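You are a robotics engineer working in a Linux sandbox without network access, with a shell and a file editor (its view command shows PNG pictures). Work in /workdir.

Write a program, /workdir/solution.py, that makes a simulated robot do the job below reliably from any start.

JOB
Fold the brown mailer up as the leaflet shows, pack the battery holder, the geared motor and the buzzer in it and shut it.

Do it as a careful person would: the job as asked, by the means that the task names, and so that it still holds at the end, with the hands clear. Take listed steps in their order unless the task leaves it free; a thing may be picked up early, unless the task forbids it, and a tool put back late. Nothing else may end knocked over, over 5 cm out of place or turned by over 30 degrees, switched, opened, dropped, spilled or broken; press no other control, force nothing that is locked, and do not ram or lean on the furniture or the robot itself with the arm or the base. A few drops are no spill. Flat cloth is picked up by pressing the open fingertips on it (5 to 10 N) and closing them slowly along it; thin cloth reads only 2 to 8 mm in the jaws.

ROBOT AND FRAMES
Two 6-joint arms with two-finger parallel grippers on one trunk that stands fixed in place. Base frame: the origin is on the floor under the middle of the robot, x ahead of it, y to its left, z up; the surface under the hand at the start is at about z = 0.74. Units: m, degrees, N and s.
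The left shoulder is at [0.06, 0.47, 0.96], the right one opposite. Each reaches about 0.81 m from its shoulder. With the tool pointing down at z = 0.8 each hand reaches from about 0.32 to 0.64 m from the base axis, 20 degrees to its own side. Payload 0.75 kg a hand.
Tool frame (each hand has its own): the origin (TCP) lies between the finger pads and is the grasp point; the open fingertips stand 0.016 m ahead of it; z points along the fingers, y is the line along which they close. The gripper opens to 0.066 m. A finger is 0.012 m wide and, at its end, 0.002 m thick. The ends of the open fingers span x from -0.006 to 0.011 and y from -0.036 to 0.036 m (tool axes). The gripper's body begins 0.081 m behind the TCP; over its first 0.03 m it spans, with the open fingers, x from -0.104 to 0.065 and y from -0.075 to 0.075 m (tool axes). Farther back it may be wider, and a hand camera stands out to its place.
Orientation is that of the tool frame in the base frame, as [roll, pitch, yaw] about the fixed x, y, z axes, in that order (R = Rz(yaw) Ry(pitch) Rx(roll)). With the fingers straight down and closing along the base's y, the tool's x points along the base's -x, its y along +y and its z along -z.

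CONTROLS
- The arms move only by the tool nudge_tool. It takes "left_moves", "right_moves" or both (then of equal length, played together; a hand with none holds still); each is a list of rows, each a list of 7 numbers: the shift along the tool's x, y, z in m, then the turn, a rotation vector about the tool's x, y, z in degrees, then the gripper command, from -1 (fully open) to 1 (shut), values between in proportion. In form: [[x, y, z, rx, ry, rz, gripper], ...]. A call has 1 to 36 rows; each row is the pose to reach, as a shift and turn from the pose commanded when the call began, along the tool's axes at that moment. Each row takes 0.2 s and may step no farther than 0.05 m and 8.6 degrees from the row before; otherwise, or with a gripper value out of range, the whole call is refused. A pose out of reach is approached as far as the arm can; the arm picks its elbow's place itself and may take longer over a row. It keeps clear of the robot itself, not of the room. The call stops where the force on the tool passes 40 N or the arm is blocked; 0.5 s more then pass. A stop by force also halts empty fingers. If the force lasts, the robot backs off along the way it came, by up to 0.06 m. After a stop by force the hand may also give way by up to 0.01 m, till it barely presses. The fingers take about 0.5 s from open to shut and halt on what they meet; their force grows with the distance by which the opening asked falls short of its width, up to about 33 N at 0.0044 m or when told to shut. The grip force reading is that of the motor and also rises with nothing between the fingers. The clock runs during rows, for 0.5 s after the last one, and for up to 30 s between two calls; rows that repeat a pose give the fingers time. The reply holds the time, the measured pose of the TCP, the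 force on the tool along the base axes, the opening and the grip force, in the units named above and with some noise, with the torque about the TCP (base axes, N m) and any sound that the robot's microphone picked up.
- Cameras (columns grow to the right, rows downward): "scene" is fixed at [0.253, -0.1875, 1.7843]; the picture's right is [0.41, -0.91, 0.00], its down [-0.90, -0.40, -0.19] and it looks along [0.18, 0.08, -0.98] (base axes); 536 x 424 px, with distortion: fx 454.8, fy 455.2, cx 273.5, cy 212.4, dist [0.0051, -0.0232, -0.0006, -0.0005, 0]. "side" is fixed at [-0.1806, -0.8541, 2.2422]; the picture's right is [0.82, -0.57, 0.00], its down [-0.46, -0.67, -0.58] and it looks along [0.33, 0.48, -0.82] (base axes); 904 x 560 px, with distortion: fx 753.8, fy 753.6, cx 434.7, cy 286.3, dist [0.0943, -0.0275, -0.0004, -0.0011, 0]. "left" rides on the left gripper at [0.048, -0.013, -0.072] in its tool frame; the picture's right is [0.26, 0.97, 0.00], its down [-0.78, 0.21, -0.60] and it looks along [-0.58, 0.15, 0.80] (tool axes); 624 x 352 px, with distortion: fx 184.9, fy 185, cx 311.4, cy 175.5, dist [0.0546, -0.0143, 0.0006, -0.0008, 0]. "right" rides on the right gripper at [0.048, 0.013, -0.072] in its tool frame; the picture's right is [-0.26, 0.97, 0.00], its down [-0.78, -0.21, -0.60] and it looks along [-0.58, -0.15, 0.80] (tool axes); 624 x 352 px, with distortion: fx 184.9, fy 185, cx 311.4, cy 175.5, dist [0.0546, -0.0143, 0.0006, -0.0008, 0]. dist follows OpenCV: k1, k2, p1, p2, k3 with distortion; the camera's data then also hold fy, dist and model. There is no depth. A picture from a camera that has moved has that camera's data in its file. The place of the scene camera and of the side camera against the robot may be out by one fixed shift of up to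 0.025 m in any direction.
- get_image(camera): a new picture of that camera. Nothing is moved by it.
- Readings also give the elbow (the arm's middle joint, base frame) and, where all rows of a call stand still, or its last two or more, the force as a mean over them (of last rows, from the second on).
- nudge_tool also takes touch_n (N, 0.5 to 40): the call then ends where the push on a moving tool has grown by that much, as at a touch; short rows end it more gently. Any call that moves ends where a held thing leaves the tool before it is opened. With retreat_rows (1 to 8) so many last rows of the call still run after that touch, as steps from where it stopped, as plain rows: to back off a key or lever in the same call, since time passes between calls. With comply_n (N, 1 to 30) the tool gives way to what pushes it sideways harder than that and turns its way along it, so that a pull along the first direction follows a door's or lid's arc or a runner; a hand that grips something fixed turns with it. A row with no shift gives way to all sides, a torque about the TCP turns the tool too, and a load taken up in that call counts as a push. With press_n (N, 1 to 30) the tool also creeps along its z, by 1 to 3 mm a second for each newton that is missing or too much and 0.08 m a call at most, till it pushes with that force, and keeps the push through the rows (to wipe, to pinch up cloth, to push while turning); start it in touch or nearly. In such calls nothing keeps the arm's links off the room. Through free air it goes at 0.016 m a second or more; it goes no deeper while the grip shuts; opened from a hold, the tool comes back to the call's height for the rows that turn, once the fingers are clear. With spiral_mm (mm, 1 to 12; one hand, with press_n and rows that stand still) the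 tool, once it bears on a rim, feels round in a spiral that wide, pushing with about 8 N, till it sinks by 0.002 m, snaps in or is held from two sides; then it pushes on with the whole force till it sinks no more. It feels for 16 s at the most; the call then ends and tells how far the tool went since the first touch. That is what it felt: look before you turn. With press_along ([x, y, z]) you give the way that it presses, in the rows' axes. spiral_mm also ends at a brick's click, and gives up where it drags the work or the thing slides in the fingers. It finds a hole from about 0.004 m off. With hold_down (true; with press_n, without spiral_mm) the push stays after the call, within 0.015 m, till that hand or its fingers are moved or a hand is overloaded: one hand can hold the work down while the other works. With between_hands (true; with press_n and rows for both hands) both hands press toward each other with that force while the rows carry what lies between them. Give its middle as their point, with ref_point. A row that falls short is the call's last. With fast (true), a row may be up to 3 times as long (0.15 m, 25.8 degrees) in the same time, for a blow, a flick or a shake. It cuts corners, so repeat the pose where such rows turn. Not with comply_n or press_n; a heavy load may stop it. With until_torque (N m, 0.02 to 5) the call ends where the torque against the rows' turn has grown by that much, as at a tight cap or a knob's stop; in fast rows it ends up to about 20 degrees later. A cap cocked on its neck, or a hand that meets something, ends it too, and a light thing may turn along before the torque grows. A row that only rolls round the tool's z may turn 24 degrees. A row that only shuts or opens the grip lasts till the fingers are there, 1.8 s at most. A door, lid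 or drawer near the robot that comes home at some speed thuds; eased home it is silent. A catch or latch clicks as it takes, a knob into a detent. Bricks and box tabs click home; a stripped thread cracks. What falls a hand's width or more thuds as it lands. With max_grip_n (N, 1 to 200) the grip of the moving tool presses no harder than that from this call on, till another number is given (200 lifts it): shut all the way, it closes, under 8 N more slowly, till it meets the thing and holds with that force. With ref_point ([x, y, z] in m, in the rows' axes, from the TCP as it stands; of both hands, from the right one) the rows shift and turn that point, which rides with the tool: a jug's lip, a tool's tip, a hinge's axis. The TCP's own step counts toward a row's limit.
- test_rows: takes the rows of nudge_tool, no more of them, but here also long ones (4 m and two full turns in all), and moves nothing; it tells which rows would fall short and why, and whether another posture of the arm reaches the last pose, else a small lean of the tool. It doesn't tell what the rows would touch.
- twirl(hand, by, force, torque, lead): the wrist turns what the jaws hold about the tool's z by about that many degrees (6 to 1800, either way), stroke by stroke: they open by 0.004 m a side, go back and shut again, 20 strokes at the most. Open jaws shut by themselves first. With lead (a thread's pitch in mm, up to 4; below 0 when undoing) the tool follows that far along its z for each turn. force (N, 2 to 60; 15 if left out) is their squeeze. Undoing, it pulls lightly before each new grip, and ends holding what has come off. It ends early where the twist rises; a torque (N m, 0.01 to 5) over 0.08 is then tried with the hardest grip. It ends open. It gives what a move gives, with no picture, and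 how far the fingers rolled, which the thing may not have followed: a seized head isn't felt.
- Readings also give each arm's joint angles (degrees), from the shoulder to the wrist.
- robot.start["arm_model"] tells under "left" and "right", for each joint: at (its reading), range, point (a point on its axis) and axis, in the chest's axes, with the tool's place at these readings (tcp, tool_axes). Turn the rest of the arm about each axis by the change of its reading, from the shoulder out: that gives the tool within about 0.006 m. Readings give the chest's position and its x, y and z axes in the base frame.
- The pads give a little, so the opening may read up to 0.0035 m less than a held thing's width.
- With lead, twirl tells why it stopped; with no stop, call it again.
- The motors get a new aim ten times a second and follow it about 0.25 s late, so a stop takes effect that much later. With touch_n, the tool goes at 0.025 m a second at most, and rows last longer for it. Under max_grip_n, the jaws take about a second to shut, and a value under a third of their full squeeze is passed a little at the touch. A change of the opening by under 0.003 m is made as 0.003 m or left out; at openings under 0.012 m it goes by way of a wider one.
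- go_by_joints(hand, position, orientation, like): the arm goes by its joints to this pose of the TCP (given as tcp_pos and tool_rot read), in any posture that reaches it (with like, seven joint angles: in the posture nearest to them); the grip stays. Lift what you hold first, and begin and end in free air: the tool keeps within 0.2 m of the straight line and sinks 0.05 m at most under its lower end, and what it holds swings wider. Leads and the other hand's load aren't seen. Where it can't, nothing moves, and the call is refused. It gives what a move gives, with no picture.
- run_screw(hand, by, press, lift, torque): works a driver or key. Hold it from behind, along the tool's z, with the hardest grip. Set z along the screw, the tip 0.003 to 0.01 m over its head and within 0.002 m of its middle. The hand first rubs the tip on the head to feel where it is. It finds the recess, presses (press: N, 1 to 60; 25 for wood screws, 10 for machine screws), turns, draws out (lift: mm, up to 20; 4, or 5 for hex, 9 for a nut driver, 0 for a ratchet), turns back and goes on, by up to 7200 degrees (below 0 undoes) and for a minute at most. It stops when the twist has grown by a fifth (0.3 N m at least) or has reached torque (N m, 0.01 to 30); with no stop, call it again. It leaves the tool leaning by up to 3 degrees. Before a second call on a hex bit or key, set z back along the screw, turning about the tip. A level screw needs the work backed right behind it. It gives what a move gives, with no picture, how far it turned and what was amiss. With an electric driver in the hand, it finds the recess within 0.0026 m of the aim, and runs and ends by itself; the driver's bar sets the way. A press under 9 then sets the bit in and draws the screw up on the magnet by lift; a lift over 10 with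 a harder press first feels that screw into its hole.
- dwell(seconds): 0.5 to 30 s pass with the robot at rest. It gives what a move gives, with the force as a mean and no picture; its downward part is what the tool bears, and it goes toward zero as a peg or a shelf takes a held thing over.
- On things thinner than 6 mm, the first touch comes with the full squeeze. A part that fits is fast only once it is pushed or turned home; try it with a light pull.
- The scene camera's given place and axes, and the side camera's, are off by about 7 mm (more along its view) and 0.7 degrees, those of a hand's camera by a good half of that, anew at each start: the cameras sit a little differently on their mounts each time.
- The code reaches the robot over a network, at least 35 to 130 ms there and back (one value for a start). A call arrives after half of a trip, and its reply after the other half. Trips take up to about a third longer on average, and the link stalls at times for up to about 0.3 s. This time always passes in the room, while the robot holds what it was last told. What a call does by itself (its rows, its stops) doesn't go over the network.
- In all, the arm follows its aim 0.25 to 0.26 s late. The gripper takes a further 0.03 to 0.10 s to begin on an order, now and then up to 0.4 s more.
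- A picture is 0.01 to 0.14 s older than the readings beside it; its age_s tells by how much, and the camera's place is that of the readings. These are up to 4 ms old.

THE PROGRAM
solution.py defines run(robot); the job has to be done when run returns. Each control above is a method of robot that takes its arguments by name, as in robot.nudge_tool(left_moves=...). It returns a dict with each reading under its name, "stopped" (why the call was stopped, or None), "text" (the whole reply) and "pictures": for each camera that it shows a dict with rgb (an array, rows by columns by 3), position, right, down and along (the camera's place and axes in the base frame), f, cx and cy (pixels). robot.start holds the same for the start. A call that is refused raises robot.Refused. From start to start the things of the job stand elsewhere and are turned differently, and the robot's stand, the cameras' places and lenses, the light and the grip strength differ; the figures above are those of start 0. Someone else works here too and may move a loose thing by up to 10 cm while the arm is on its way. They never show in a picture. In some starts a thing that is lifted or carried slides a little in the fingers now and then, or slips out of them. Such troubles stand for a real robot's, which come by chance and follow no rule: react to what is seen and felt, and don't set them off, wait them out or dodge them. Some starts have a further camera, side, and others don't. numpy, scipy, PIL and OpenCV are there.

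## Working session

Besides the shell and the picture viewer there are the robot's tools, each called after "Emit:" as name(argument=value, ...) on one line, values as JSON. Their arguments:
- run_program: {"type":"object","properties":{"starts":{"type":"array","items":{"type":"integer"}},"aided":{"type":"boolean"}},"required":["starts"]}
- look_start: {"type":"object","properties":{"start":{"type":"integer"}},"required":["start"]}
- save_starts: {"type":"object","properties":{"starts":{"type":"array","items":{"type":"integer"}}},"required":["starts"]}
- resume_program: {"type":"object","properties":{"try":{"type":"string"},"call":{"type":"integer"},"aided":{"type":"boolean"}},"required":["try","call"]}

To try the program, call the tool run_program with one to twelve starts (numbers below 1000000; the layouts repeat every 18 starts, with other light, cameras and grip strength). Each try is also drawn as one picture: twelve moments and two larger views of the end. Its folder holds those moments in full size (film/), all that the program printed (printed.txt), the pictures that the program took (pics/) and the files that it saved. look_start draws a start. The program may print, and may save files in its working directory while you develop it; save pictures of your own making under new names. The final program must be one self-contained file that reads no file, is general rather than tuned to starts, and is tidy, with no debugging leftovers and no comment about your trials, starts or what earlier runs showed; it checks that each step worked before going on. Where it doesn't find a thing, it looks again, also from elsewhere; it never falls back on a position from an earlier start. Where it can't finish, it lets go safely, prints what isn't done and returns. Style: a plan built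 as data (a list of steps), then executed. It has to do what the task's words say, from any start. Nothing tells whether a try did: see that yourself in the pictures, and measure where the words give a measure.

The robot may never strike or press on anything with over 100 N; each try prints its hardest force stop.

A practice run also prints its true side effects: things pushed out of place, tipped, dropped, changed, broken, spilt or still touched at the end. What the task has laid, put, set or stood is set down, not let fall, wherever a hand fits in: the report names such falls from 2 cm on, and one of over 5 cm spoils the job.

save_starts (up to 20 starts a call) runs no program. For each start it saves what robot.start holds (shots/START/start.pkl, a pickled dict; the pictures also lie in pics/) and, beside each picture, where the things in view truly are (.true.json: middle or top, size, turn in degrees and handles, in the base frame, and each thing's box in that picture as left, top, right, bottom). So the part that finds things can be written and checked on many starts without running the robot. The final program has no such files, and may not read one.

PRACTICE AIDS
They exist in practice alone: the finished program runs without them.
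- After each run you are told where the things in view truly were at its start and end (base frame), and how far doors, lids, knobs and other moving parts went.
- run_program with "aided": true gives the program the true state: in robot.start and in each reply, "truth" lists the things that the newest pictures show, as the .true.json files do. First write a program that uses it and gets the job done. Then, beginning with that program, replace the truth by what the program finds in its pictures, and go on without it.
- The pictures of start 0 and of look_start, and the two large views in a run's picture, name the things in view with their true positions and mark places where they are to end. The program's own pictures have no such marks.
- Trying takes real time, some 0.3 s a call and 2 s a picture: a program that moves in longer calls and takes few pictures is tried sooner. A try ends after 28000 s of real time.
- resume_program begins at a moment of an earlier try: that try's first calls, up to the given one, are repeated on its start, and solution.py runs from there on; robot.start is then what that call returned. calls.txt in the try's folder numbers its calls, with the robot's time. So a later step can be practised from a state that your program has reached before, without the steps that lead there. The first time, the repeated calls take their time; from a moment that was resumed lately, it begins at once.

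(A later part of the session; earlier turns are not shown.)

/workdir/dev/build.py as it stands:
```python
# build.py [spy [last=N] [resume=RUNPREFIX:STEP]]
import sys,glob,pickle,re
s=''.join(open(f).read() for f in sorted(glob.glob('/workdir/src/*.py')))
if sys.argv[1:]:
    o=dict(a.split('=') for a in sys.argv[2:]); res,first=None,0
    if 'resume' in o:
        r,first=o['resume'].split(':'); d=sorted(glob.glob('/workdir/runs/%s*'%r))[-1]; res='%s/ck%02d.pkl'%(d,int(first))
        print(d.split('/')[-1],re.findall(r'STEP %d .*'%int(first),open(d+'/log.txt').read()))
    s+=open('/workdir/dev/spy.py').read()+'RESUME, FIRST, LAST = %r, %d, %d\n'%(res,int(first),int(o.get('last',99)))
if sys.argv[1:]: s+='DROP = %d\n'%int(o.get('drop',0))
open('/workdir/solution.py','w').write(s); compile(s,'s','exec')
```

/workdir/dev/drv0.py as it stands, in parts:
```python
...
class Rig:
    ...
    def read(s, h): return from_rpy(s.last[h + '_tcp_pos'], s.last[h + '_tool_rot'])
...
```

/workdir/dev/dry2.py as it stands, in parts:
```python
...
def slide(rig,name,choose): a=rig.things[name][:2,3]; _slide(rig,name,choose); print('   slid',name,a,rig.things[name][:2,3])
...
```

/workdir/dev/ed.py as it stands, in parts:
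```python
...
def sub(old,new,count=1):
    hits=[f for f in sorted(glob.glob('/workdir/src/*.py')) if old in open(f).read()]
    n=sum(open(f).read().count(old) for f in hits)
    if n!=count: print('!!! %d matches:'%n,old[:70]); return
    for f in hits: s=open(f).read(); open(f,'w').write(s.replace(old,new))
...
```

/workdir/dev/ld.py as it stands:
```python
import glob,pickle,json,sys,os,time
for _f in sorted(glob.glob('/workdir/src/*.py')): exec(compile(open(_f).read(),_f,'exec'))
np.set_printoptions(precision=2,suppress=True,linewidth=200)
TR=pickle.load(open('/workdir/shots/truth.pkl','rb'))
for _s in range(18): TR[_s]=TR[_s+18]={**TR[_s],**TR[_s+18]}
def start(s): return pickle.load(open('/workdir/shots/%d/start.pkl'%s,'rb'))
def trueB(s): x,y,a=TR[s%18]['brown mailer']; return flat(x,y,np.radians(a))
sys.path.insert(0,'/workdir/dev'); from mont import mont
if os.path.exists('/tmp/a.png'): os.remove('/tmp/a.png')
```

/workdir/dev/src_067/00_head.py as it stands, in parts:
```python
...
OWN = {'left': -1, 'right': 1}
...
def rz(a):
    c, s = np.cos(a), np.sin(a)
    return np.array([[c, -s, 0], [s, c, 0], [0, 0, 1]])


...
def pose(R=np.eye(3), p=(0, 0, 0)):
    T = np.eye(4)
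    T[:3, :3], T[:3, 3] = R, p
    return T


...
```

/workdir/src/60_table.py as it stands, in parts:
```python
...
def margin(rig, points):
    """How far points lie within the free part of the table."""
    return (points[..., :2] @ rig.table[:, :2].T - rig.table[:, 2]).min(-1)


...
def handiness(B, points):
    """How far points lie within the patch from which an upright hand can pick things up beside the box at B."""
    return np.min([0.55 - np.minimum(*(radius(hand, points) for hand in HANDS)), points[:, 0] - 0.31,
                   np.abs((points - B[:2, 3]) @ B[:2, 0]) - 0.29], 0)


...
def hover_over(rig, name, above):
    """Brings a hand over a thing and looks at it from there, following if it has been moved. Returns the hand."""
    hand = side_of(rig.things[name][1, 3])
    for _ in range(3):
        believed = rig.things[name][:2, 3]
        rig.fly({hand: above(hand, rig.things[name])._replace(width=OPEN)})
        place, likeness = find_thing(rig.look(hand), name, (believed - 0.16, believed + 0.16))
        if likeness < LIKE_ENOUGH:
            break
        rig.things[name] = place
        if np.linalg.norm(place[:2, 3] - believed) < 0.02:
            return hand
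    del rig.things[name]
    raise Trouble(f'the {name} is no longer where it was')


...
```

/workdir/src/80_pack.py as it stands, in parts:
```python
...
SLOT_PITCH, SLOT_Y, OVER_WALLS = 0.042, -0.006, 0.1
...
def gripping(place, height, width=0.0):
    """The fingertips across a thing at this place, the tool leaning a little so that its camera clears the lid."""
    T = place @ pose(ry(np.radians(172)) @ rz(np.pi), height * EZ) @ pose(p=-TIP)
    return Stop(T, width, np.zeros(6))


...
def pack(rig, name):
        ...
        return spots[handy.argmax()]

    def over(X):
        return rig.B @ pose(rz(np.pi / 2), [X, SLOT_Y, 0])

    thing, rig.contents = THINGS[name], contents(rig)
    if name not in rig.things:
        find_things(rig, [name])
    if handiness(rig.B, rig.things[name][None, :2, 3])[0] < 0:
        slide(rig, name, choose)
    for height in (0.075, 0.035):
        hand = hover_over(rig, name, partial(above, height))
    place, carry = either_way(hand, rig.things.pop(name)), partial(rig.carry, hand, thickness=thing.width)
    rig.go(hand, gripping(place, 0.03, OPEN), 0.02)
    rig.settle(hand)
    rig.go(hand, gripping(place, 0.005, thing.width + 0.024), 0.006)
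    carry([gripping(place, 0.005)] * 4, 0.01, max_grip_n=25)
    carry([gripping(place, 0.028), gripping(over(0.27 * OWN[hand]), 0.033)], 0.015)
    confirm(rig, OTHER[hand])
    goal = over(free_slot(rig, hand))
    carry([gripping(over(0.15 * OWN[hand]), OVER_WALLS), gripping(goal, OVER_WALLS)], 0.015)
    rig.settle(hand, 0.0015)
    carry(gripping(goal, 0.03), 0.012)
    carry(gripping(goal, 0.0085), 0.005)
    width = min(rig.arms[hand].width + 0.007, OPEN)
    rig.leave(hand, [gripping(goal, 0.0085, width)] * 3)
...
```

```bash
cd /workdir && cat src/50_survey.py src/90_run.py
```

```text
# ---------------------------------------------------------------- looking

LOOKS = [  # the tool's tilt, its bearing and roll, and the spot looked at, ahead of the blank's middle and aside
    (10, 90, 0, 0.02, 0.08), (40, 60, 50, 0.06, 0.08), (50, 100, 100, 0.0, 0.1), (15, 130, 60, 0.0, 0.02),
    (45, 110, -20, 0.08, 0.06), (40, 25, -50, 0.1, 0.06), (15, 0, -80, 0.04, 0.08), (50, 70, 0, 0.0, 0.03)]
LIKE_ENOUGH = 0.74
EASY_POSTURE = np.radians([0, 10, 90, 0, 80, 0])
SQUARE = -np.pi / 2                # the yaw at which the lid points straight away from the robot


def hovering(rig, hand, x, aside, z, roll=0):
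    """The joint angles at which a hand hangs over the table on its own side."""
    above = stop(hand, flat(x, 0, SQUARE), [aside, 0, z], -EZ, way(roll - 90, 0))
    return rig.arms[hand].joints(above.T, EASY_POSTURE)


def stand_aside(rig):
    for hand in HANDS:
        rig.jump(hand, hovering(rig, hand, 0.28, 0.6, 0.33))


def lookouts(rig):
    """Views of the whole table: the scene camera's with the arms out of its way, then those of the hands."""
    stand_aside(rig)
    yield rig.look('scene')
    for spot, hand in product([(0.32, 0.5, 0.26, 0), (0.32, 0.34, 0.26, 50), (0.45, 0.36, 0.26, 110)], HANDS):
        rig.swing(hand, hovering(rig, hand, *spot))
        yield rig.look(hand)


def sight_fingers(view, mount, width, reach):
    """Seeks the fingers' dark outline within reach pixels of where a camera on this mount should show it."""
    outer, inner = np.array([[0.0083, width / 2 + 0.0019, TIP[2]], [-0.0014, width / 2, TIP[2]]])
    back, belly = np.array([[0.2, 0.44, -1], [-0.35, 0.1, -1]])
    core = (outer + inner + 0.02 * (back + belly)) / 2
    one = np.array([(p + t * d, d, core) for p, d in ((outer, back), (inner, belly)) for t in np.arange(1, 10) * 0.003]
                   + [(inner + t * EX, EX, core) for t in (0.0025, 0.004, 0.0055, 0.007)])
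    points, ways, cores = np.moveaxis(np.r_[one, one * [1, -1, 1]], 1, 0)
    uv = view.project(points, mount)
    out = (view.project(points + 0.001 * ways, mount) - uv)[:, ::-1] * [1, -1]
    out *= (np.sign((out * (uv - view.project(cores, mount))).sum(1)) / np.linalg.norm(out, axis=1))[:, None]
    offsets = np.arange(-reach, reach + 0.01, 0.5)
    dark, before, after, bright = (sample(view.light, uv[:, None] + (offsets[:, None] + k) * out[:, None])
                                   / np.percentile(view.light, 85) for k in (-2.5, -1, 1, 2.5))
    offset, height = peak(np.where((dark < 0.45) & (bright > 0.55), after - before, -1), offsets)
    ok = height > 0.12
    return Sighting(None, points[ok], out[ok], (uv + offset[:, None] * out)[ok], None, reach, None)


def fit_mount(arm, view):
    """Corrects a hand camera's mount by the fingers in its picture, if they show well."""
    def residual(x):
        return misses(view, arm.given_mount @ exp6(x), seen, seen.point)

    flaw = arm.flaws[6:12]
    for reach in (24, 16, 10, 6, 3):
        seen = sight_fingers(view, arm.given_mount @ exp6(flaw), arm.width, reach)
        flaw = solve(residual, flaw, FLAW_SPREAD[6:12], reach / 4)
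    if (np.abs(residual(flaw)) < 0.7).sum() >= 36:
        arm.finger_marks.append((view, seen))
        arm.flaws[6:12] = flaw
        view.T = arm.tool() @ arm.mount()


def register(view, B, shake):
    """Fits a roughly known camera to the flat blank at B."""
    rough, _ = find_blank(view, heading(B) + np.radians(np.arange(-12, 13, 2)))
    fits = []
    for view.T in (view.T, B @ inv(rough) @ view.T):
        fits.append(fit_card([view], B, {}, {}, (1e-6, 1e-6), shake, (26, 18, 12, 8, 5, 3, 3)))
    return max(fits, key=lambda fit: fit.good.sum())


def calibrate(arms, B, shots):
    """Fits both arms' flaws to the camera poses in shots, and returns the blank's place that goes with them."""
    def residual(x):
        blank, parts = B @ pose(rz(x[38]), [x[36], x[37], 0]), []
        for arm, flaws in zip(arms, x[:36].reshape(2, 18)):
            mount = arm.mount(flaws)
            parts += [weight @ log6(inv(blank) @ arm.tool(q, flaws) @ mount @ inv(camera))
                      for hand, q, camera, weight in shots if hand == arm.hand]
            parts += [misses(view, mount, seen, seen.point) for view, seen in arm.finger_marks]
        return np.concatenate(parts)

    x = np.r_[arms[0].flaws, arms[1].flaws, 0, 0, 0]
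    for scale in (30, 2.5):
        x = solve(residual, x, np.r_[FLAW_SPREAD, FLAW_SPREAD, 0.015, 0.015, 0.03], scale)
    arms[0].flaws, arms[1].flaws = x[:36].reshape(2, 18)
    return B @ pose(rz(x[38]), [x[36], x[37], 0])


def looking_at(arm, B, tilt, bearing, roll, ahead, aside):
    """The joint angles for one of LOOKS, eased as far as the reach and the wrist demand."""
    tilt, bearing, roll = np.radians([tilt, OWN[arm.hand] * bearing, OWN[arm.hand] * roll])
    spot = B[:3, 3] + [ahead, -OWN[arm.hand] * aside, 0]
    for nearer, share in sorted(product(np.arange(0, 0.8, 0.04), (1, 0.8, 0.6, 0.4)), key=lambda k: k[0] - k[1]):
        R = rz(bearing) @ ry(-tilt * share) @ rz(roll - bearing) @ ry(np.pi)
        gaze = R @ unit([-0.3, 0, 0.95])
        p = np.maximum(spot - gaze * 0.18 / max(-gaze[2], 0.7) - R @ arm.given_mount[:3, 3], [0.3, -1, TABLE + 0.09])
        p[0] = max(p[0], 0.27 + HAND * R[0, 2])
        q = arm.joints(pose(R, p + nearer * ([0.35, SHOULDER[arm.hand][1], p[2]] - p)), EASY_POSTURE)
        if within_limits(q, 0.08) and q[2] > 0.6 and q[4] > 0.35:
            return q
    raise Trouble('the mailer lies out of reach')


def survey(rig):
    """Finds the flat blank and uses it as a chart, to learn the arms' flaws and the cameras' true places."""
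    arms, shots = list(rig.arms.values()), []
    for arm in arms:
        arm.flaws, arm.finger_marks = np.zeros(18), []
    for view in lookouts(rig):
        B, share = find_blank(view, np.radians(np.arange(-180, 180, 4)))
        if share > 0.45:
            break
    else:
        raise Trouble('the mailer is not to be seen')
    stand_aside(rig)
    before = rig.look('scene')
    for arm in arms:
        aside = arm.aim
        for look in LOOKS:
            rig.swing(arm.hand, looking_at(arm, B, *look))
            view = rig.look(arm.hand)
            if len(arm.finger_marks) < 2:
                fit_mount(arm, view)
            fit = register(view, B, (0.015, 0.06))
            if fit.good.sum() > max(60, 0.7 * fit.expected.sum()):
                spread = np.linalg.inv(fit.information[-6:, -6:] + np.eye(6)) + np.diag(np.repeat([4e-4, 2e-3], 3) ** 2)
                shots.append((arm.hand, arm.q, inv(B) @ fit.cameras[0], np.linalg.inv(np.linalg.cholesky(spread))))
                B = calibrate(arms, B, shots)
        rig.swing(arm.hand, aside)
        if sum(shot[0] == arm.hand for shot in shots) < 5 or not arm.finger_marks:
            raise Trouble(f'the {arm.hand} camera got too few clear views')
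    after = rig.look('scene')
    first, after.T = (register(view, B, (0.02, 0.012)).cameras[0] for view in (before, after))
    if np.abs(apply(inv(B) @ first @ inv(after.T) @ B, CORNERS) - CORNERS)[:, :2].max() > 0.004:
        raise Trouble('the mailer was moved during the survey')
    rig.scene, rig.B, rig.angles = after.T, B, dict.fromkeys(CREASES, 0.0)
    rig.table = np.r_[find_table_edges(after, B), [(-1, 0, -apply(B, CORNERS)[:, 0].max())]]


def see(rig, hands=HANDS):
    """Finds the box and its crease angles anew, with the scene camera and the cameras of these hands."""
    def merit(fit):
        return fit.good.sum() - 0.4 * fit.expected.sum()

    views = [rig.look(camera) for camera in ('scene', *hands)]
    loose = {**dict.fromkeys(rig.unsure, 8.0), **dict.fromkeys(rig.locked, 0.3)}
    fit = fit_card(views, rig.B, rig.angles, loose)
    rough = find_box(views[0], rig.B, rig.angles)
    if not close(rough, fit.B, 0.008, 3):
        fit = max(fit, fit_card(views, rough, rig.angles, loose), key=merit)
    angles = dict(fit.angles)
    for name in rig.unsure:
        angles[name] = max([angles[name], *np.arange(0, rig.angles[name] + 25, 5)],
                           key=lambda angle: agreement(views, fit.B, {**angles, name: angle})
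                           - 0.03 * abs(angle - rig.angles[name]))
    if angles != fit.angles or not close(rig.B, fit.B, 0.005, 2):
        fit = max(fit, fit_card(views, fit.B, angles, loose), key=merit)
    if fit.good.sum() < max(25, 0.36 * fit.expected.sum()):
        raise Trouble('the mailer does not look as it should')
    rig.B, rig.unsure = fit.B, []
    rig.angles.update({name: angle for name, angle in fit.angles.items() if name not in rig.locked})


def confirm(rig, *hands):
    """Looks once more before a touch, since the box may have been moved while the arm was on its way."""
    believed = rig.B
    see(rig, hands)
    if not close(believed, rig.B, 0.02, 8):
        raise Trouble('the mailer is no longer where it was')


def find_things(rig, names=THINGS):
    for name in names:
        rig.things.pop(name, None)
    for view in lookouts(rig):
        for name in set(names) - set(rig.things):
            place, likeness = find_thing(view, name)
            if likeness > LIKE_ENOUGH:
                rig.things[name] = place
        if set(names) <= set(rig.things):
            return
    raise Trouble('not to be seen: ' + ', '.join(set(names) - set(rig.things)))


# ---------------------------------------------------------------- the plan

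Step = namedtuple('Step', 'what act done')
TRIES = 6


def folded(least, *creases):
    return lambda rig: not rig.unsure and all(rig.angles[name] >= least for name in creases)


def build_plan():
    return [
        Step('find the mailer', survey, lambda rig: rig.B is not None),
        Step('choose where to work', choose_stations, lambda rig: rig.bench is not None),
        Step('make room for folding', make_room, lambda rig: not in_the_way(rig)),
        Step('turn the blank sideways', turn_blank, lies_sideways),
        Step('pry the tuck up', pry_tuck, folded(6, 'tuck')),
        Step('raise the back wall', raise_back, folded(38, 'back')),
        Step('fold the front wall up', fold_front, folded(74, 'front')),
        Step('turn the box back', carry_to_bench, lambda rig: close(rig.B, rig.bench, 0.025, 8)),
        Step('fold the back wall up', fold_back, folded(74, 'back')),
        *(Step(f'fold the {hand} ears in', partial(fold_ears, hand=hand),
               folded(EAR_FOLDED, f'{hand} front ear', f'{hand} back ear')) for hand in ('right', 'left')),
        *(Step(f'fold the {hand} side and lock it', partial(fold_side, hand=hand),
               lambda rig, hand=hand: f'{hand} inner' in rig.locked) for hand in ('right', 'left')),
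        *(Step(f'pack the {name}', partial(pack, name=name), holds_more) for name in THINGS),
        *(Step(f'fold the {hand} wing', partial(fold_wing, hand=hand), folded(80, f'{hand} wing'))
          for hand in ('right', 'left')),
        Step('fold the tuck', fold_tuck, folded(42, 'tuck')),
        Step('shut the lid', shut_lid, folded(84, 'lid'))]


def withdraw(rig):
    """Lets go, and draws both hands out of the work and aside."""
    def backed_off(arm):
        back = -0.06 * arm.tool()[:3, 2]
        return arm.shifted([max(back[0], 0), *back[1:]])

    def lifted(arm):
        T = arm.tool(arm.aim)
        inboard = max(0, radius(arm.hand, T[:3, 3] - HAND * T[:3, 2]) - 0.5)
        return arm.shifted([0, -1.5 * inboard * OWN[arm.hand], max(0, TABLE + 0.24 - T[2, 3])])

    def outboard(arm):
        return arm.shifted([0, -OWN[arm.hand] * max(0, 0.32 + OWN[arm.hand] * arm.tool()[1, 3]), 0])

    try:
        rig.retrace()
    except Trouble:
        with suppress(Trouble):
            rig.both({hand: [arm.shifted(np.zeros(3), min(arm.width + 0.025, OPEN))] * 3
                      for hand, arm in rig.arms.items()})
    for move, arm in product((backed_off, lifted, outboard), rig.arms.values()):
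        with suppress(Trouble):
            rig.fly({arm.hand: move(arm)})
    with suppress(Trouble):
        stand_aside(rig)


def execute(rig, plan):
    """Runs the steps in order, each until its check holds. Returns those that are not done."""
    for i, step in enumerate(plan):
        for _ in range(TRIES):
            try:
                step.act(rig)
            except Trouble as trouble:
                print(f'{step.what}: {trouble}')
                withdraw(rig)
                if rig.B is not None:
                    with suppress(Trouble):
                        watch(rig)
            if step.done(rig):
                break
        else:
            return plan[i:]
    return []


def run(robot):
    rig = Rig(robot)
    undone = execute(rig, build_plan())
    withdraw(rig)
    print('Not done: ' + '; '.join(step.what for step in undone) if undone else 'The mailer is packed and shut.')
```

```bash
cd /workdir && cat src/00_head.py; cat dev/ed.py; cat dev/dry2.py; cat dev/clear.py
```

```text
"""Folds the brown mailer, packs the battery holder, the geared motor and the buzzer in it, and shuts it.

The job is the list of steps that build_plan() returns; execute() runs each step until its check holds.
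Card springs back to about 0.6 of a fold that was held for a while, so creases are over-folded and held.

The box frame has its origin under the middle of the mailer's base, X to the right, Y toward the lid, Z up.
Lengths are in metres and forces in newtons. Crease angles and tool leans are in degrees, the rest in radians.
"""
import re
from collections import namedtuple
from contextlib import contextmanager, suppress
from functools import partial
from itertools import product

import cv2
import numpy as np
from scipy.spatial.transform import Rotation

TABLE = 0.74
HANDS = ('left', 'right')
OWN = {'left': -1, 'right': 1}
OTHER = {'left': 'right', 'right': 'left'}
EX, EY, EZ = np.eye(3)


class Trouble(Exception):
    """A move or a look that did not go as meant."""


# ---------------------------------------------------------------- geometry

def sind(a):
    return np.sin(np.radians(a))


def cosd(a):
    return np.cos(np.radians(a))


def unit(v):
    return np.asarray(v, float) / (np.linalg.norm(v) + 1e-12)


def ry(a):
    c, s = np.cos(a), np.sin(a)
    return np.array([[c, 0, s], [0, 1, 0], [-s, 0, c]])


def rz(a):
    c, s = np.cos(a), np.sin(a)
    return np.array([[c, -s, 0], [s, c, 0], [0, 0, 1]])


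def turn(vector):
    return cv2.Rodrigues(np.array(vector, float))[0]


def pose(R=np.eye(3), p=(0, 0, 0)):
    T = np.eye(4)
    T[:3, :3], T[:3, 3] = R, p
    return T


def inv(T):
    return pose(T[:3, :3].T, -T[:3, :3].T @ T[:3, 3])


def apply(T, points):
    return np.asarray(points, float) @ T[:3, :3].T + T[:3, 3]


def exp6(v):
    return pose(turn(v[3:]), v[:3])


def log6(T):
    return np.r_[T[:3, 3], Rotation.from_matrix(T[:3, :3]).as_rotvec()]


def flat(x, y, yaw):
    """A frame that lies on the table."""
    return pose(rz(yaw), [x, y, TABLE])


def heading(T):
    return np.arctan2(T[1, 0], T[0, 0])


def between(A, B, share):
    """The frame on the table that lies this share of the way from A to B."""
    x, y = A[:2, 3] + share * (B[:2, 3] - A[:2, 3])
    return flat(x, y, heading(A) + share * heading(inv(A) @ B))


def close(A, B, metres, degrees):
    return np.linalg.norm(A[:2, 3] - B[:2, 3]) < metres and abs(np.degrees(heading(inv(A) @ B))) < degrees


def solve(residual, x, sigma, scale):
    """Robust least squares from x on, with a prior of spread sigma about zero."""
    prior = 1 / np.asarray(sigma, float) ** 2
    for k in range(4):
        r = residual(x)
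        if k % 2 == 0:
            J = np.stack([(residual(x + e) - r) / 1e-6 for e in 1e-6 * np.eye(len(x))], 1)
        w = 1 / (1 + (r / scale) ** 2)
        x = x - np.linalg.solve(J.T @ (J * w[:, None]) + np.diag(prior), J.T @ (w * r) + prior * x)
    return x


import glob
def sub(old,new,count=1):
    hits=[f for f in sorted(glob.glob('/workdir/src/*.py')) if old in open(f).read()]
    n=sum(open(f).read().count(old) for f in hits)
    if n!=count: print('!!! %d matches:'%n,old[:70]); return
    for f in hits: s=open(f).read(); open(f,'w').write(s.replace(old,new))
def put(name,new):
    """replace a top-level def/class"""
    import re
    for f in sorted(glob.glob('/workdir/src/*.py')):
        s=open(f).read(); m=re.search(r'^(def|class) %s\b.*?(?=^\S|\Z)'%name,s,re.S|re.M)
        if m: open(f,'w').write(s[:m.start()]+(new.strip('\n')+('\n\n\n' if m.end()<len(s) or not f.endswith('90_run.py') else '\n') if new else '')+s[m.end():]); return
    print('!!! no def',name)
# dry run of src over layouts: reach and clearances.  usage: dry2.py [-q] starts...
import sys; exec(open('/workdir/dev/ld.py').read()); from clear import parts,sdf,cloud
CL=cloud(PANELS); QUIET='-q' in sys.argv
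class Fake:
    Refused=KeyError
    def __init__(s,n): s.start=start(n); s.n=0; s.t=0; s.pics=0
    def __getattr__(s,name):
        def f(**kw):
            s.n+=1; s.t+=kw.get('seconds',0)+0.5
            for k in ('left_moves','right_moves'):
                if k in kw:
                    r=np.array([[0]*7]+kw[k]); T=[exp6(np.r_[x[:3],np.radians(x[3:6])]) for x in r]; d=np.array([log6(inv(a)@b) for a,b in zip(T,T[1:])])
                    if np.linalg.norm(d[:,:3],axis=1).max()>0.049 or np.degrees(np.linalg.norm(d[:,3:],axis=1).max())>8.3: print('   ROW TOO LONG',where(),np.degrees(np.linalg.norm(d[:,3:],axis=1).max()))
            s.t+=0.2*len(kw.get('left_moves',kw.get('right_moves',[])))
            return dict(stopped=None,text='')
        return f
def where():
    import inspect
    return '<'.join('%s:%d'%(f.function,f.lineno) for f in inspect.stack(0) if '/src/' in f.filename and '40_arm' not in f.filename and '90_run' not in f.filename)[:44]
def take(s,r):
    s.clicks+='lock_side' in where()
    for a in s.arms.values(): a.q=a.aim.copy(); a.width=max(a.opening,0.03 if 'pack' in where() else 0.002)
    return ""
Rig.take=take; Rig.look=lambda s,c:None; _play=Rig.play
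def play(rig,paths,**kw):
    near={}; now={h:rig.arms[h].row() for h in HANDS}; paths={h:np.array(p) for h,p in paths.items()}; N=max(map(len,paths.values())); w=where()
    import inspect; flying=any(f.function in('fly','pack','unpin','withdraw') for f in inspect.stack(0))
    def note(k,d,lim,f):
        if d<lim and d<near.get(k[:2],(9,))[0]: near[k[:2]]=(d,k[2],f)
    for f in np.linspace(0,1,min(N,4 if QUIET else 10)+1)[1:]:
        H={}
        for h in HANDS:
            row=now[h] if h not in paths else np.array([np.interp(f*len(paths[h]),np.arange(len(paths[h])+1),c) for c in np.r_[[now[h]],paths[h]].T])
            wr=chain(h,row[:6])[3][:3,3]
            if h in paths: note((h[0],'DECK','wrist'),np.hypot(max(wr[0]-0.176,0),max(abs(wr[2]-0.882)-0.02,0))-0.07,0.005,f)
            H[h]=(rig.arms[h].tool(row[:6]),parts(h,row[6]))
        for h,(T,PP) in H.items():
            for pn,(E,pts) in PP.items():
                W=apply(T,pts)
                if h in paths:
                    if not pn.startswith('tip'): note((h[0],'table',pn),W[:,2].min()-0.74,0.0 if pn[:3]=='fin' else 0.004,f)
                    note((h[0],'deck',pn),np.maximum(W[:,0]-0.176,np.abs(W[:,2]-0.882)-0.02).min(),0.006,f)
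                if h=='left' and np.linalg.norm(T[:3,3]-H['right'][0][:3,3])<0.3:
                    Q=apply(inv(H['right'][0]),W)
                    for qn,(E2,_) in H['right'][1].items(): note(('l','HAND',pn+'/'+qn),sdf(E2,Q).min(),0.004,f)
            if not flying or h not in paths or QUIET and 'pack' not in w: continue
            F=frames(rig.angles)
            for name,C in CL.items():
                Q=apply(inv(T)@rig.B@F[name],C)
                for pn,(E,pts) in PP.items(): note((h[0],name,pn),sdf(E,Q).min()-0.0015,0.003 if pn[:3]!='tip' else -0.001,f)
    q5=min(np.degrees(np.abs(p[:,4]).min()) for p in paths.values()); q3=min(np.degrees(p[:,2].min()) for p in paths.values())
    s=' '.join('%s.%s:%s %.0f@%.1f'%(h,p,n,d*1e3,f) for (h,n),(d,p,f) in near.items())+(' q5=%.0f'%q5 if q5<15 else '')+(' q3=%.0f'%q3 if q3<36 else '')+''.join(' LIM%d=%.0f'%(j+1,m) for p in paths.values() for j,m in enumerate(np.degrees(np.minimum(p[:,:6]-JOINT_LOW,JOINT_HIGH-p[:,:6]).min(0))) if m<(4 if j<3 else 8))
    if s: print('  ',w,s)
    _play(rig,paths,**kw)
Rig.play=play
def see(rig,hands=HANDS): rig.unsure=[]; rig.robot.pics+=1+len(hands)
def holds_more(rig): return True
def contents(rig): return np.array([(x+d,0) for x in getattr(rig,'slots',[]) for d in (-.015,0,.015)]).reshape(-1,2)
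_fs=free_slot
def free_slot(rig,hand): x=_fs(rig,hand); rig.slots=getattr(rig,'slots',[])+[x]; return x
def find_thing(view,name,window=None):
    if window: return RIG.things[name],1
    x,y,a=TR[S][name]; return flat(x,y,np.radians(a)),1
def survey(rig):
    B=rig.B=trueB(S); rig.angles=dict.fromkeys(CREASES,0.); v=View(rig.robot.start['pictures']['scene']); v.T=register(v,B,(0.02,0.012)).cameras[0]; stand_aside(rig)
    for arm in rig.arms.values():
        q=arm.aim
        for look in LOOKS: rig.swing(arm.hand,looking_at(arm,B,*look))
        rig.swing(arm.hand,q)
    rig.table=np.r_[find_table_edges(v,B),[(-1,0,-apply(B,CORNERS)[:,0].max())]]
_slide=slide
def slide(rig,name,choose): a=rig.things[name][:2,3]; _slide(rig,name,choose); print('   slid',name,a,rig.things[name][:2,3])
xyz=lambda B:'(%.3f %.3f %.0f)'%(*B[:2,3],np.degrees(heading(B)))
for S in map(int,[a for a in sys.argv[1:] if a[0]!='-']):
    print('start',S); RIG=Rig(Fake(S)); u=execute(RIG,build_plan()); withdraw(RIG); print('  =>',xyz(RIG.sideways),xyz(RIG.bench),[x.what for x in u][:1],RIG.robot.n,RIG.robot.pics,round(RIG.robot.t))
import numpy as np
from scipy.spatial import ConvexHull
def _box(x,y,z): return np.array([(a,b,c) for a in x for b in y for c in z],float)
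def _parts(h,w):
    P={}; w=w*500
    sec=lambda t,x0,x1,y0,y1:_box((x0,x1),(w+y0,w+y1),(15.3-t,))
    for s,n in ((1,'+'),(-1,'-')):
        P['tip'+n]=np.r_[sec(0,-1.4,8.3,0,1.9),sec(6,-3.5,9.5,.6,4.5)]*[1,s,1]
        P['fin'+n]=np.r_[sec(6,-3.5,9.5,.6,4.5),sec(32,-13,15,3,16)]*[1,s,1]
        P['root'+n]=np.r_[sec(32,-13,15,3,16),sec(55,-25,25,5,26),sec(96,-23,23,5,24)]*[1,s,1]
    c=13 if h=='right' else -13
    P['rail']=_box((-22,22),(-75,75),(-81,-104)); P['block']=_box((-38,22),(-32,32),(-104,-215)); P['hump']=np.r_[_box((-38,),(-21,21),(-112,-133)),_box((-108,),(-21,21),(-94,-118))]; P['cam']=_box((44,66),(c-11,c+11),(-66,-89))
    return {k:v*1e-3 for k,v in P.items()}
_C={}
def parts(h,w):
    k=(h,round(w*1e3))
    if k not in _C:
        out={}
        for n,V in _parts(h,k[1]*1e-3).items():
            H=ConvexHull(V); E=np.unique(H.equations.round(6),axis=0); pts=[V]
            for s in H.simplices:
                for a,b in ((0,1),(1,2),(0,2)): pts.append(np.linspace(V[s[a]],V[s[b]],int(np.linalg.norm(V[s[a]]-V[s[b]])/0.006)+2))
            out[n]=(E,np.unique(np.concatenate(pts).round(4),axis=0))
        _C[k]=out
    return _C[k]
def sdf(E,P): return (P@E[:,:3].T+E[:,3]).max(1)
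def cloud(PANELS):
    import cv2
    out={}
    for n,(par,at,ax,O) in PANELS.items():
        e=np.concatenate([np.linspace(a,b,int(np.linalg.norm(a-b)/0.002)+1) for a,b in zip(O,np.roll(O,-1,0))])
        g=np.array([(x,y) for x in np.arange(O[:,0].min(),O[:,0].max(),0.004) for y in np.arange(O[:,1].min(),O[:,1].max(),0.004) if cv2.pointPolygonTest((O*1e3).astype(np.float32),(x*1e3,y*1e3),False)>0]).reshape(-1,2)
        p=np.r_[e,g]; out[n]=np.c_[p,0*p[:,0]+0.0015]
    return out
```

```bash
cd /workdir && cat src/20_view.py
```

```text
# ---------------------------------------------------------------- pictures

def sample(picture, uv):
    """The picture's values at a two-dimensional array of pixels; nan beyond its rim."""
    uv = uv.astype(np.float32)
    return cv2.remap(picture, uv[..., 0], uv[..., 1], cv2.INTER_LINEAR,
                     borderMode=cv2.BORDER_CONSTANT, borderValue=np.nan)


def ramp(values, low, high):
    return np.clip((values - low) / (high - low), 0, 1).astype(np.float32)


FINGER = 1e-3 * np.array([*product((-3, 10), (-1.5, 3.5), [17]), *product((-25, 25), (1, 30), (-39, -65))])


class View:
    """A picture and its camera. Colours are reckoned against the grey of the table."""

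    def __init__(self, picture):
        self.focal = np.array([picture['f'], picture.get('fy', picture['f'])])
        self.centre = np.array([picture['cx'], picture['cy']])
        self.dist = np.array(picture.get('dist', np.zeros(5)), float)
        U, _, V = np.linalg.svd(np.c_[picture['right'], picture['down'], picture['along']])
        self.given = self.T = pose(U @ V, picture['position'])
        rgb = cv2.GaussianBlur(np.asarray(picture['rgb'], np.float32), (0, 0), 0.7)
        self.size = np.array(rgb.shape[1::-1])
        level = rgb.mean(-1)
        grey = (np.ptp(rgb, axis=-1) < 0.27 * level) & (level > 0.55 * np.percentile(level, 90))
        table = np.median(rgb[grey], 0) if grey.mean() > 0.02 else np.percentile(level, 85)
        red, green, blue = np.moveaxis(rgb / np.float32(table), -1, 0)
        self.light = (red + green + blue) / 3
        self.warmth = (red - blue) / (3 * self.light + 0.2)
        self.yellow = (green - blue) / (3 * self.light + 0.2)
        self.brown = ramp(self.warmth, 0.08, 0.13)
        self.bare = (1 - self.brown) * ramp(self.light, 0.5, 0.65)
        self.clear = self.brown + self.bare          # not hidden by the dark arms
        self.past_fingers = np.ones_like(self.light)

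    def pixel(self, X):
        """The pixels of points that are given in the camera's frame."""
        z = np.maximum(X[..., 2], 1e-4)
        x, y = X[..., 0] / z, X[..., 1] / z
        k1, k2, p1, p2, k3 = self.dist
        r2 = np.minimum(x * x + y * y, 4.2)
        gain = 1 + r2 * (k1 + r2 * (k2 + r2 * k3))
        return np.stack([x * gain + 2 * p1 * x * y + p2 * (r2 + 2 * x * x),
                         y * gain + p1 * (r2 + 2 * y * y) + 2 * p2 * x * y], -1) * self.focal + self.centre

    def project(self, points, T=None):
        return self.pixel(apply(inv(self.T if T is None else T), points))

    def mask_fingers(self, mount, width):
        for side in (1, -1):
            outline = self.project((FINGER + width / 2 * EY) * [1, side, 1], mount)
            cv2.fillConvexPoly(self.past_fingers, cv2.convexHull(np.int32(outline)), 0)

    def holds(self, uv, rim=5):
        return (uv >= rim).all(-1) & (uv < self.size - rim).all(-1)

    def rays(self, uv):
        K = np.array([[self.focal[0], 0, self.centre[0]], [0, self.focal[1], self.centre[1]], [0, 0, 1]])
        xy = cv2.undistortPointsIter(np.asarray(uv, float).reshape(-1, 1, 2), K, self.dist, None, None,
                                     (cv2.TERM_CRITERIA_COUNT, 20, 0)).reshape(-1, 2)
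        return np.c_[xy, np.ones(len(xy))]


class Grid:
    """Square cells over a part of the table; columns run along x and rows along y."""

    def __init__(self, low, high, cell):
        self.low, self.cell = np.array(low, float), cell
        self.points = np.stack(np.meshgrid(*(np.arange(a, b, cell) for a, b in zip(low, high))), -1)
        self.shape = self.points.shape[:2]

    def pixel(self, points):
        return (points - self.low) / self.cell

    def seen(self, view, picture, height=0.0):
        """One of a view's pictures as it would look from above, if all in it lay at this height."""
        return sample(picture, view.project(np.dstack([self.points, np.full(self.shape, TABLE + height)])))

    def best(self, score):
        """The highest of the cells' scores, and its x and y."""
        return score.max(), *self.points[np.unravel_index(score.argmax(), self.shape)]


def correlate(picture, stencil):
    return cv2.filter2D(picture, -1, stencil.astype(np.float32), borderType=cv2.BORDER_CONSTANT)


WORKSPACE = ((0.1, -0.7), (0.85, 0.7))


def find_blank(view, yaws):
    """The rough place of the flat blank, and the share of it that the view shows there."""
    grid = Grid(*WORKSPACE, 0.007)
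    card = np.nan_to_num(grid.seen(view, view.brown - view.bare))
    n = int(0.33 / grid.cell)
    found = []
    for yaw in yaws:
        shape = (draw_blank(pose(rz(yaw)), lambda p: p / grid.cell + n, (2 * n + 1,) * 2) >= 0).astype(np.float32)
        stencil = 2 * shape - cv2.dilate(shape, np.ones((5, 5)))
        found.append((*grid.best(correlate(card, stencil / np.abs(stencil).sum())), yaw))
    score, *place = max(found)
    return flat(*place), score


def find_table_edges(view, B):
    """The straight lines that pass close before the flat blank, each as its normal and its offset along that."""
    grid = Grid((0.1, -0.6), (0.65, 0.6), 0.003)
    light = np.nan_to_num(grid.seen(view, view.light))
    free = cv2.erode((grid.seen(view, view.bare) > 0.5).astype(np.uint8), np.ones((9, 9))) > 0
    slope = np.stack(np.gradient(light - cv2.GaussianBlur(light, (0, 0), 2.5))[::-1], -1)[free]
    lines = []
    for angle in np.arange(-45, 45.1, 0.5):
        normal = np.array([cosd(angle), sind(angle)])
        first = (apply(B, CORNERS)[:, :2] @ normal).min() - 0.08
        band = ((grid.points[free] @ normal - first) / grid.cell).astype(int)
        near = (band > 0) & (band < 36)
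        length = np.abs(np.bincount(band[near], np.clip(slope[near] @ normal / 0.02, -1, 1) * grid.cell, 36))
        lines.append((length.max(), *normal, first + grid.cell * length.argmax()))
    edges = [line[1:] for i, line in enumerate(lines) if line[0] > 0.1 and line == max(lines[max(i - 12, 0):i + 13])]
    return np.array(edges + [(1, 0, min(apply(B, CORNERS)[:, 0].min(), 0.2))])


def oblong(x0, x1, width):
    return np.array(list(product((x0, x1), (-width / 2, width / 2)))) * 1e-3


# spot, top: where along a thing to grip and to press; specks: the size of details that its feature passes over;
# parts: each an outline, a height, and the feature's value there
Thing = namedtuple('Thing', 'width spot top specks feature parts')
THINGS = {
    'battery holder': Thing(0.034, 0, 0, 0.008, lambda v: ramp(v.light, 0.7, 0.4) * (1 - v.brown),
                            [(oblong(-34, 34, 34), 0.018, 1)]),
    'geared motor': Thing(0.023, -0.004, -0.012, 0,
                          lambda v: ramp(v.yellow, 0.12, 0.22) - 0.4 * ramp(v.light, 0.7, 0.3),
                          [(oblong(25, 32.5, 17), 0.017, -0.4), (oblong(4, 25, 20), 0.017, -0.15),
                           (oblong(-32.5, 4.5, 22.5), 0.019, 1)]),
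    'buzzer': Thing(0.033, 0, 0, 0.008, lambda v: ramp(v.light, 0.9, 1.35),
                    [(oblong(-24, 24, 8), 0.002, 0.7),
                     (0.0165 * np.c_[cosd(np.arange(0, 360, 15)), sind(np.arange(0, 360, 15))], 0.017, 1)])}


def match_thing(view, thing, grid, yaws, lean):
    """The best likeness of a thing within the grid, and its x, y and yaw; lean is the parallax for each metre."""
    feature = np.nan_to_num(grid.seen(view, thing.feature(view) * view.past_fingers, 0.009))
    feature = cv2.morphologyEx(feature, cv2.MORPH_CLOSE, np.ones((2 * int(thing.specks / 2 / grid.cell) + 1,) * 2))
    n, rim = int(0.07 / grid.cell), 2 * int(0.01 / grid.cell) + 1
    found = []
    for yaw in yaws:
        shape = np.zeros((2 * n + 1,) * 2, np.float32)
        for outline, height, value in thing.parts:
            corners = np.concatenate([outline @ rz(yaw)[:2, :2].T + lean * (z - 0.009) for z in (0, height)])
            hull = cv2.convexHull(np.round(8 * (corners / grid.cell + n)).astype(np.int32))
            cv2.fillConvexPoly(shape, hull, value, shift=3)
        weight = cv2.dilate(np.float32(shape != 0), cv2.getStructuringElement(cv2.MORPH_ELLIPSE, (rim, rim)))
        weight /= weight.sum()
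        level = ramp(correlate(feature, (shape == 1) / (shape == 1).sum()), 0.2, 0.45)
        shape = cv2.GaussianBlur(shape, (0, 0), 0.8)
        shape -= (shape * weight).sum()
        spread = np.abs(correlate(feature ** 2, weight) - correlate(feature, weight) ** 2) + 0.1 ** 2
        likeness = correlate(feature, shape * weight) / np.sqrt(spread * (shape ** 2 * weight).sum())
        found.append((*grid.best(likeness * level), yaw))
    return max(found)


def find_thing(view, name, window=WORKSPACE):
    """Where a thing lies on the table, and how alike the picture is there, from 0 to 1."""
    thing = THINGS[name]
    _, x, y, _ = match_thing(view, thing, Grid(*window, 0.004), np.radians(np.arange(0, 360, 20)), np.zeros(2))
    eye, spot = view.T[:3, 3], np.array([x, y])
    lean = np.clip((spot - eye[:2]) / (eye[2] - TABLE - 0.009), -2, 2)
    grid = Grid(spot - 0.07, spot + 0.07, 0.0015)
    score, *place = match_thing(view, thing, grid, np.radians(np.arange(0, 360, 5)), lean)
    return flat(*place), score
```

```bash
cd /workdir && cp -r src dev/src_068 && python3 - <<'E'
exec(open('/workdir/dev/ed.py').read())
sub("""    if handiness(rig.B, rig.things[name][None, :2, 3])[0] < 0:
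        slide(rig, name, choose)
""","""    for _ in range(3):
        if handiness(rig.B, rig.things[name][None, :2, 3])[0] < 0:
            slide(rig, name, choose)
""")
sub("""    def over(X):
        return rig.B @ pose(rz(np.pi / 2), [X, SLOT_Y, 0])
""","""    def over(X, Y=SLOT_Y):
        return rig.B @ pose(rz(np.pi / 2), [X, Y, 0])

    def beside(hand):
        places = [over(0.27 * OWN[hand], Y) for Y in np.linspace(SLOT_Y, 0.05, 6)]
        return max(places, key=lambda T: min(margin(rig, T[:3, 3]), 0.04))
""")
sub("gripping(over(0.27 * OWN[hand]), 0.033)]","gripping(beside(hand), 0.033)]")
E
python3 dev/dry2.py -q 4 15 9 0 2>&1 | grep -v "^   slid" | grep -E "start|pack|=>|ROW" | cut -c1-200
```

```text
start 4
  => (0.405 -0.020 0) (0.395 0.020 -81) [] 274 97 980
start 15
  => (0.350 -0.050 0) (0.370 -0.000 -90) [] 275 97 989
start 9
  => (0.350 -0.050 0) (0.370 -0.000 -90) [] 268 97 965
start 0
  => (0.350 0.050 -180) (0.370 -0.000 -90) [] 273 101 978
```

```bash
cd /workdir && python3 dev/build.py && awk 'length>120' solution.py | wc -l && python3 -c "
import ast,re,collections
s=open('solution.py').read(); t=ast.parse(s)
names=[n.name for n in ast.walk(t) if isinstance(n,(ast.FunctionDef,ast.ClassDef))]+[x.id for n in t.body if isinstance(n,ast.Assign) for tg in n.targets for x in ast.walk(tg) if isinstance(x,ast.Name)]+[a.asname or a.name for n in t.body if isinstance(n,(ast.Import,ast.ImportFrom)) for a in n.names]
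print([n for n in set(names) if len(re.findall(r'\b%s\b'%n,s))<2])
"; grep -n "print(\|open(" solution.py
```

```text
0
[]
1855:                print(f'{step.what}: {trouble}')
1871:    print('Not done: ' + '; '.join(step.what for step in undone) if undone else 'The mailer is packed and shut.')
```

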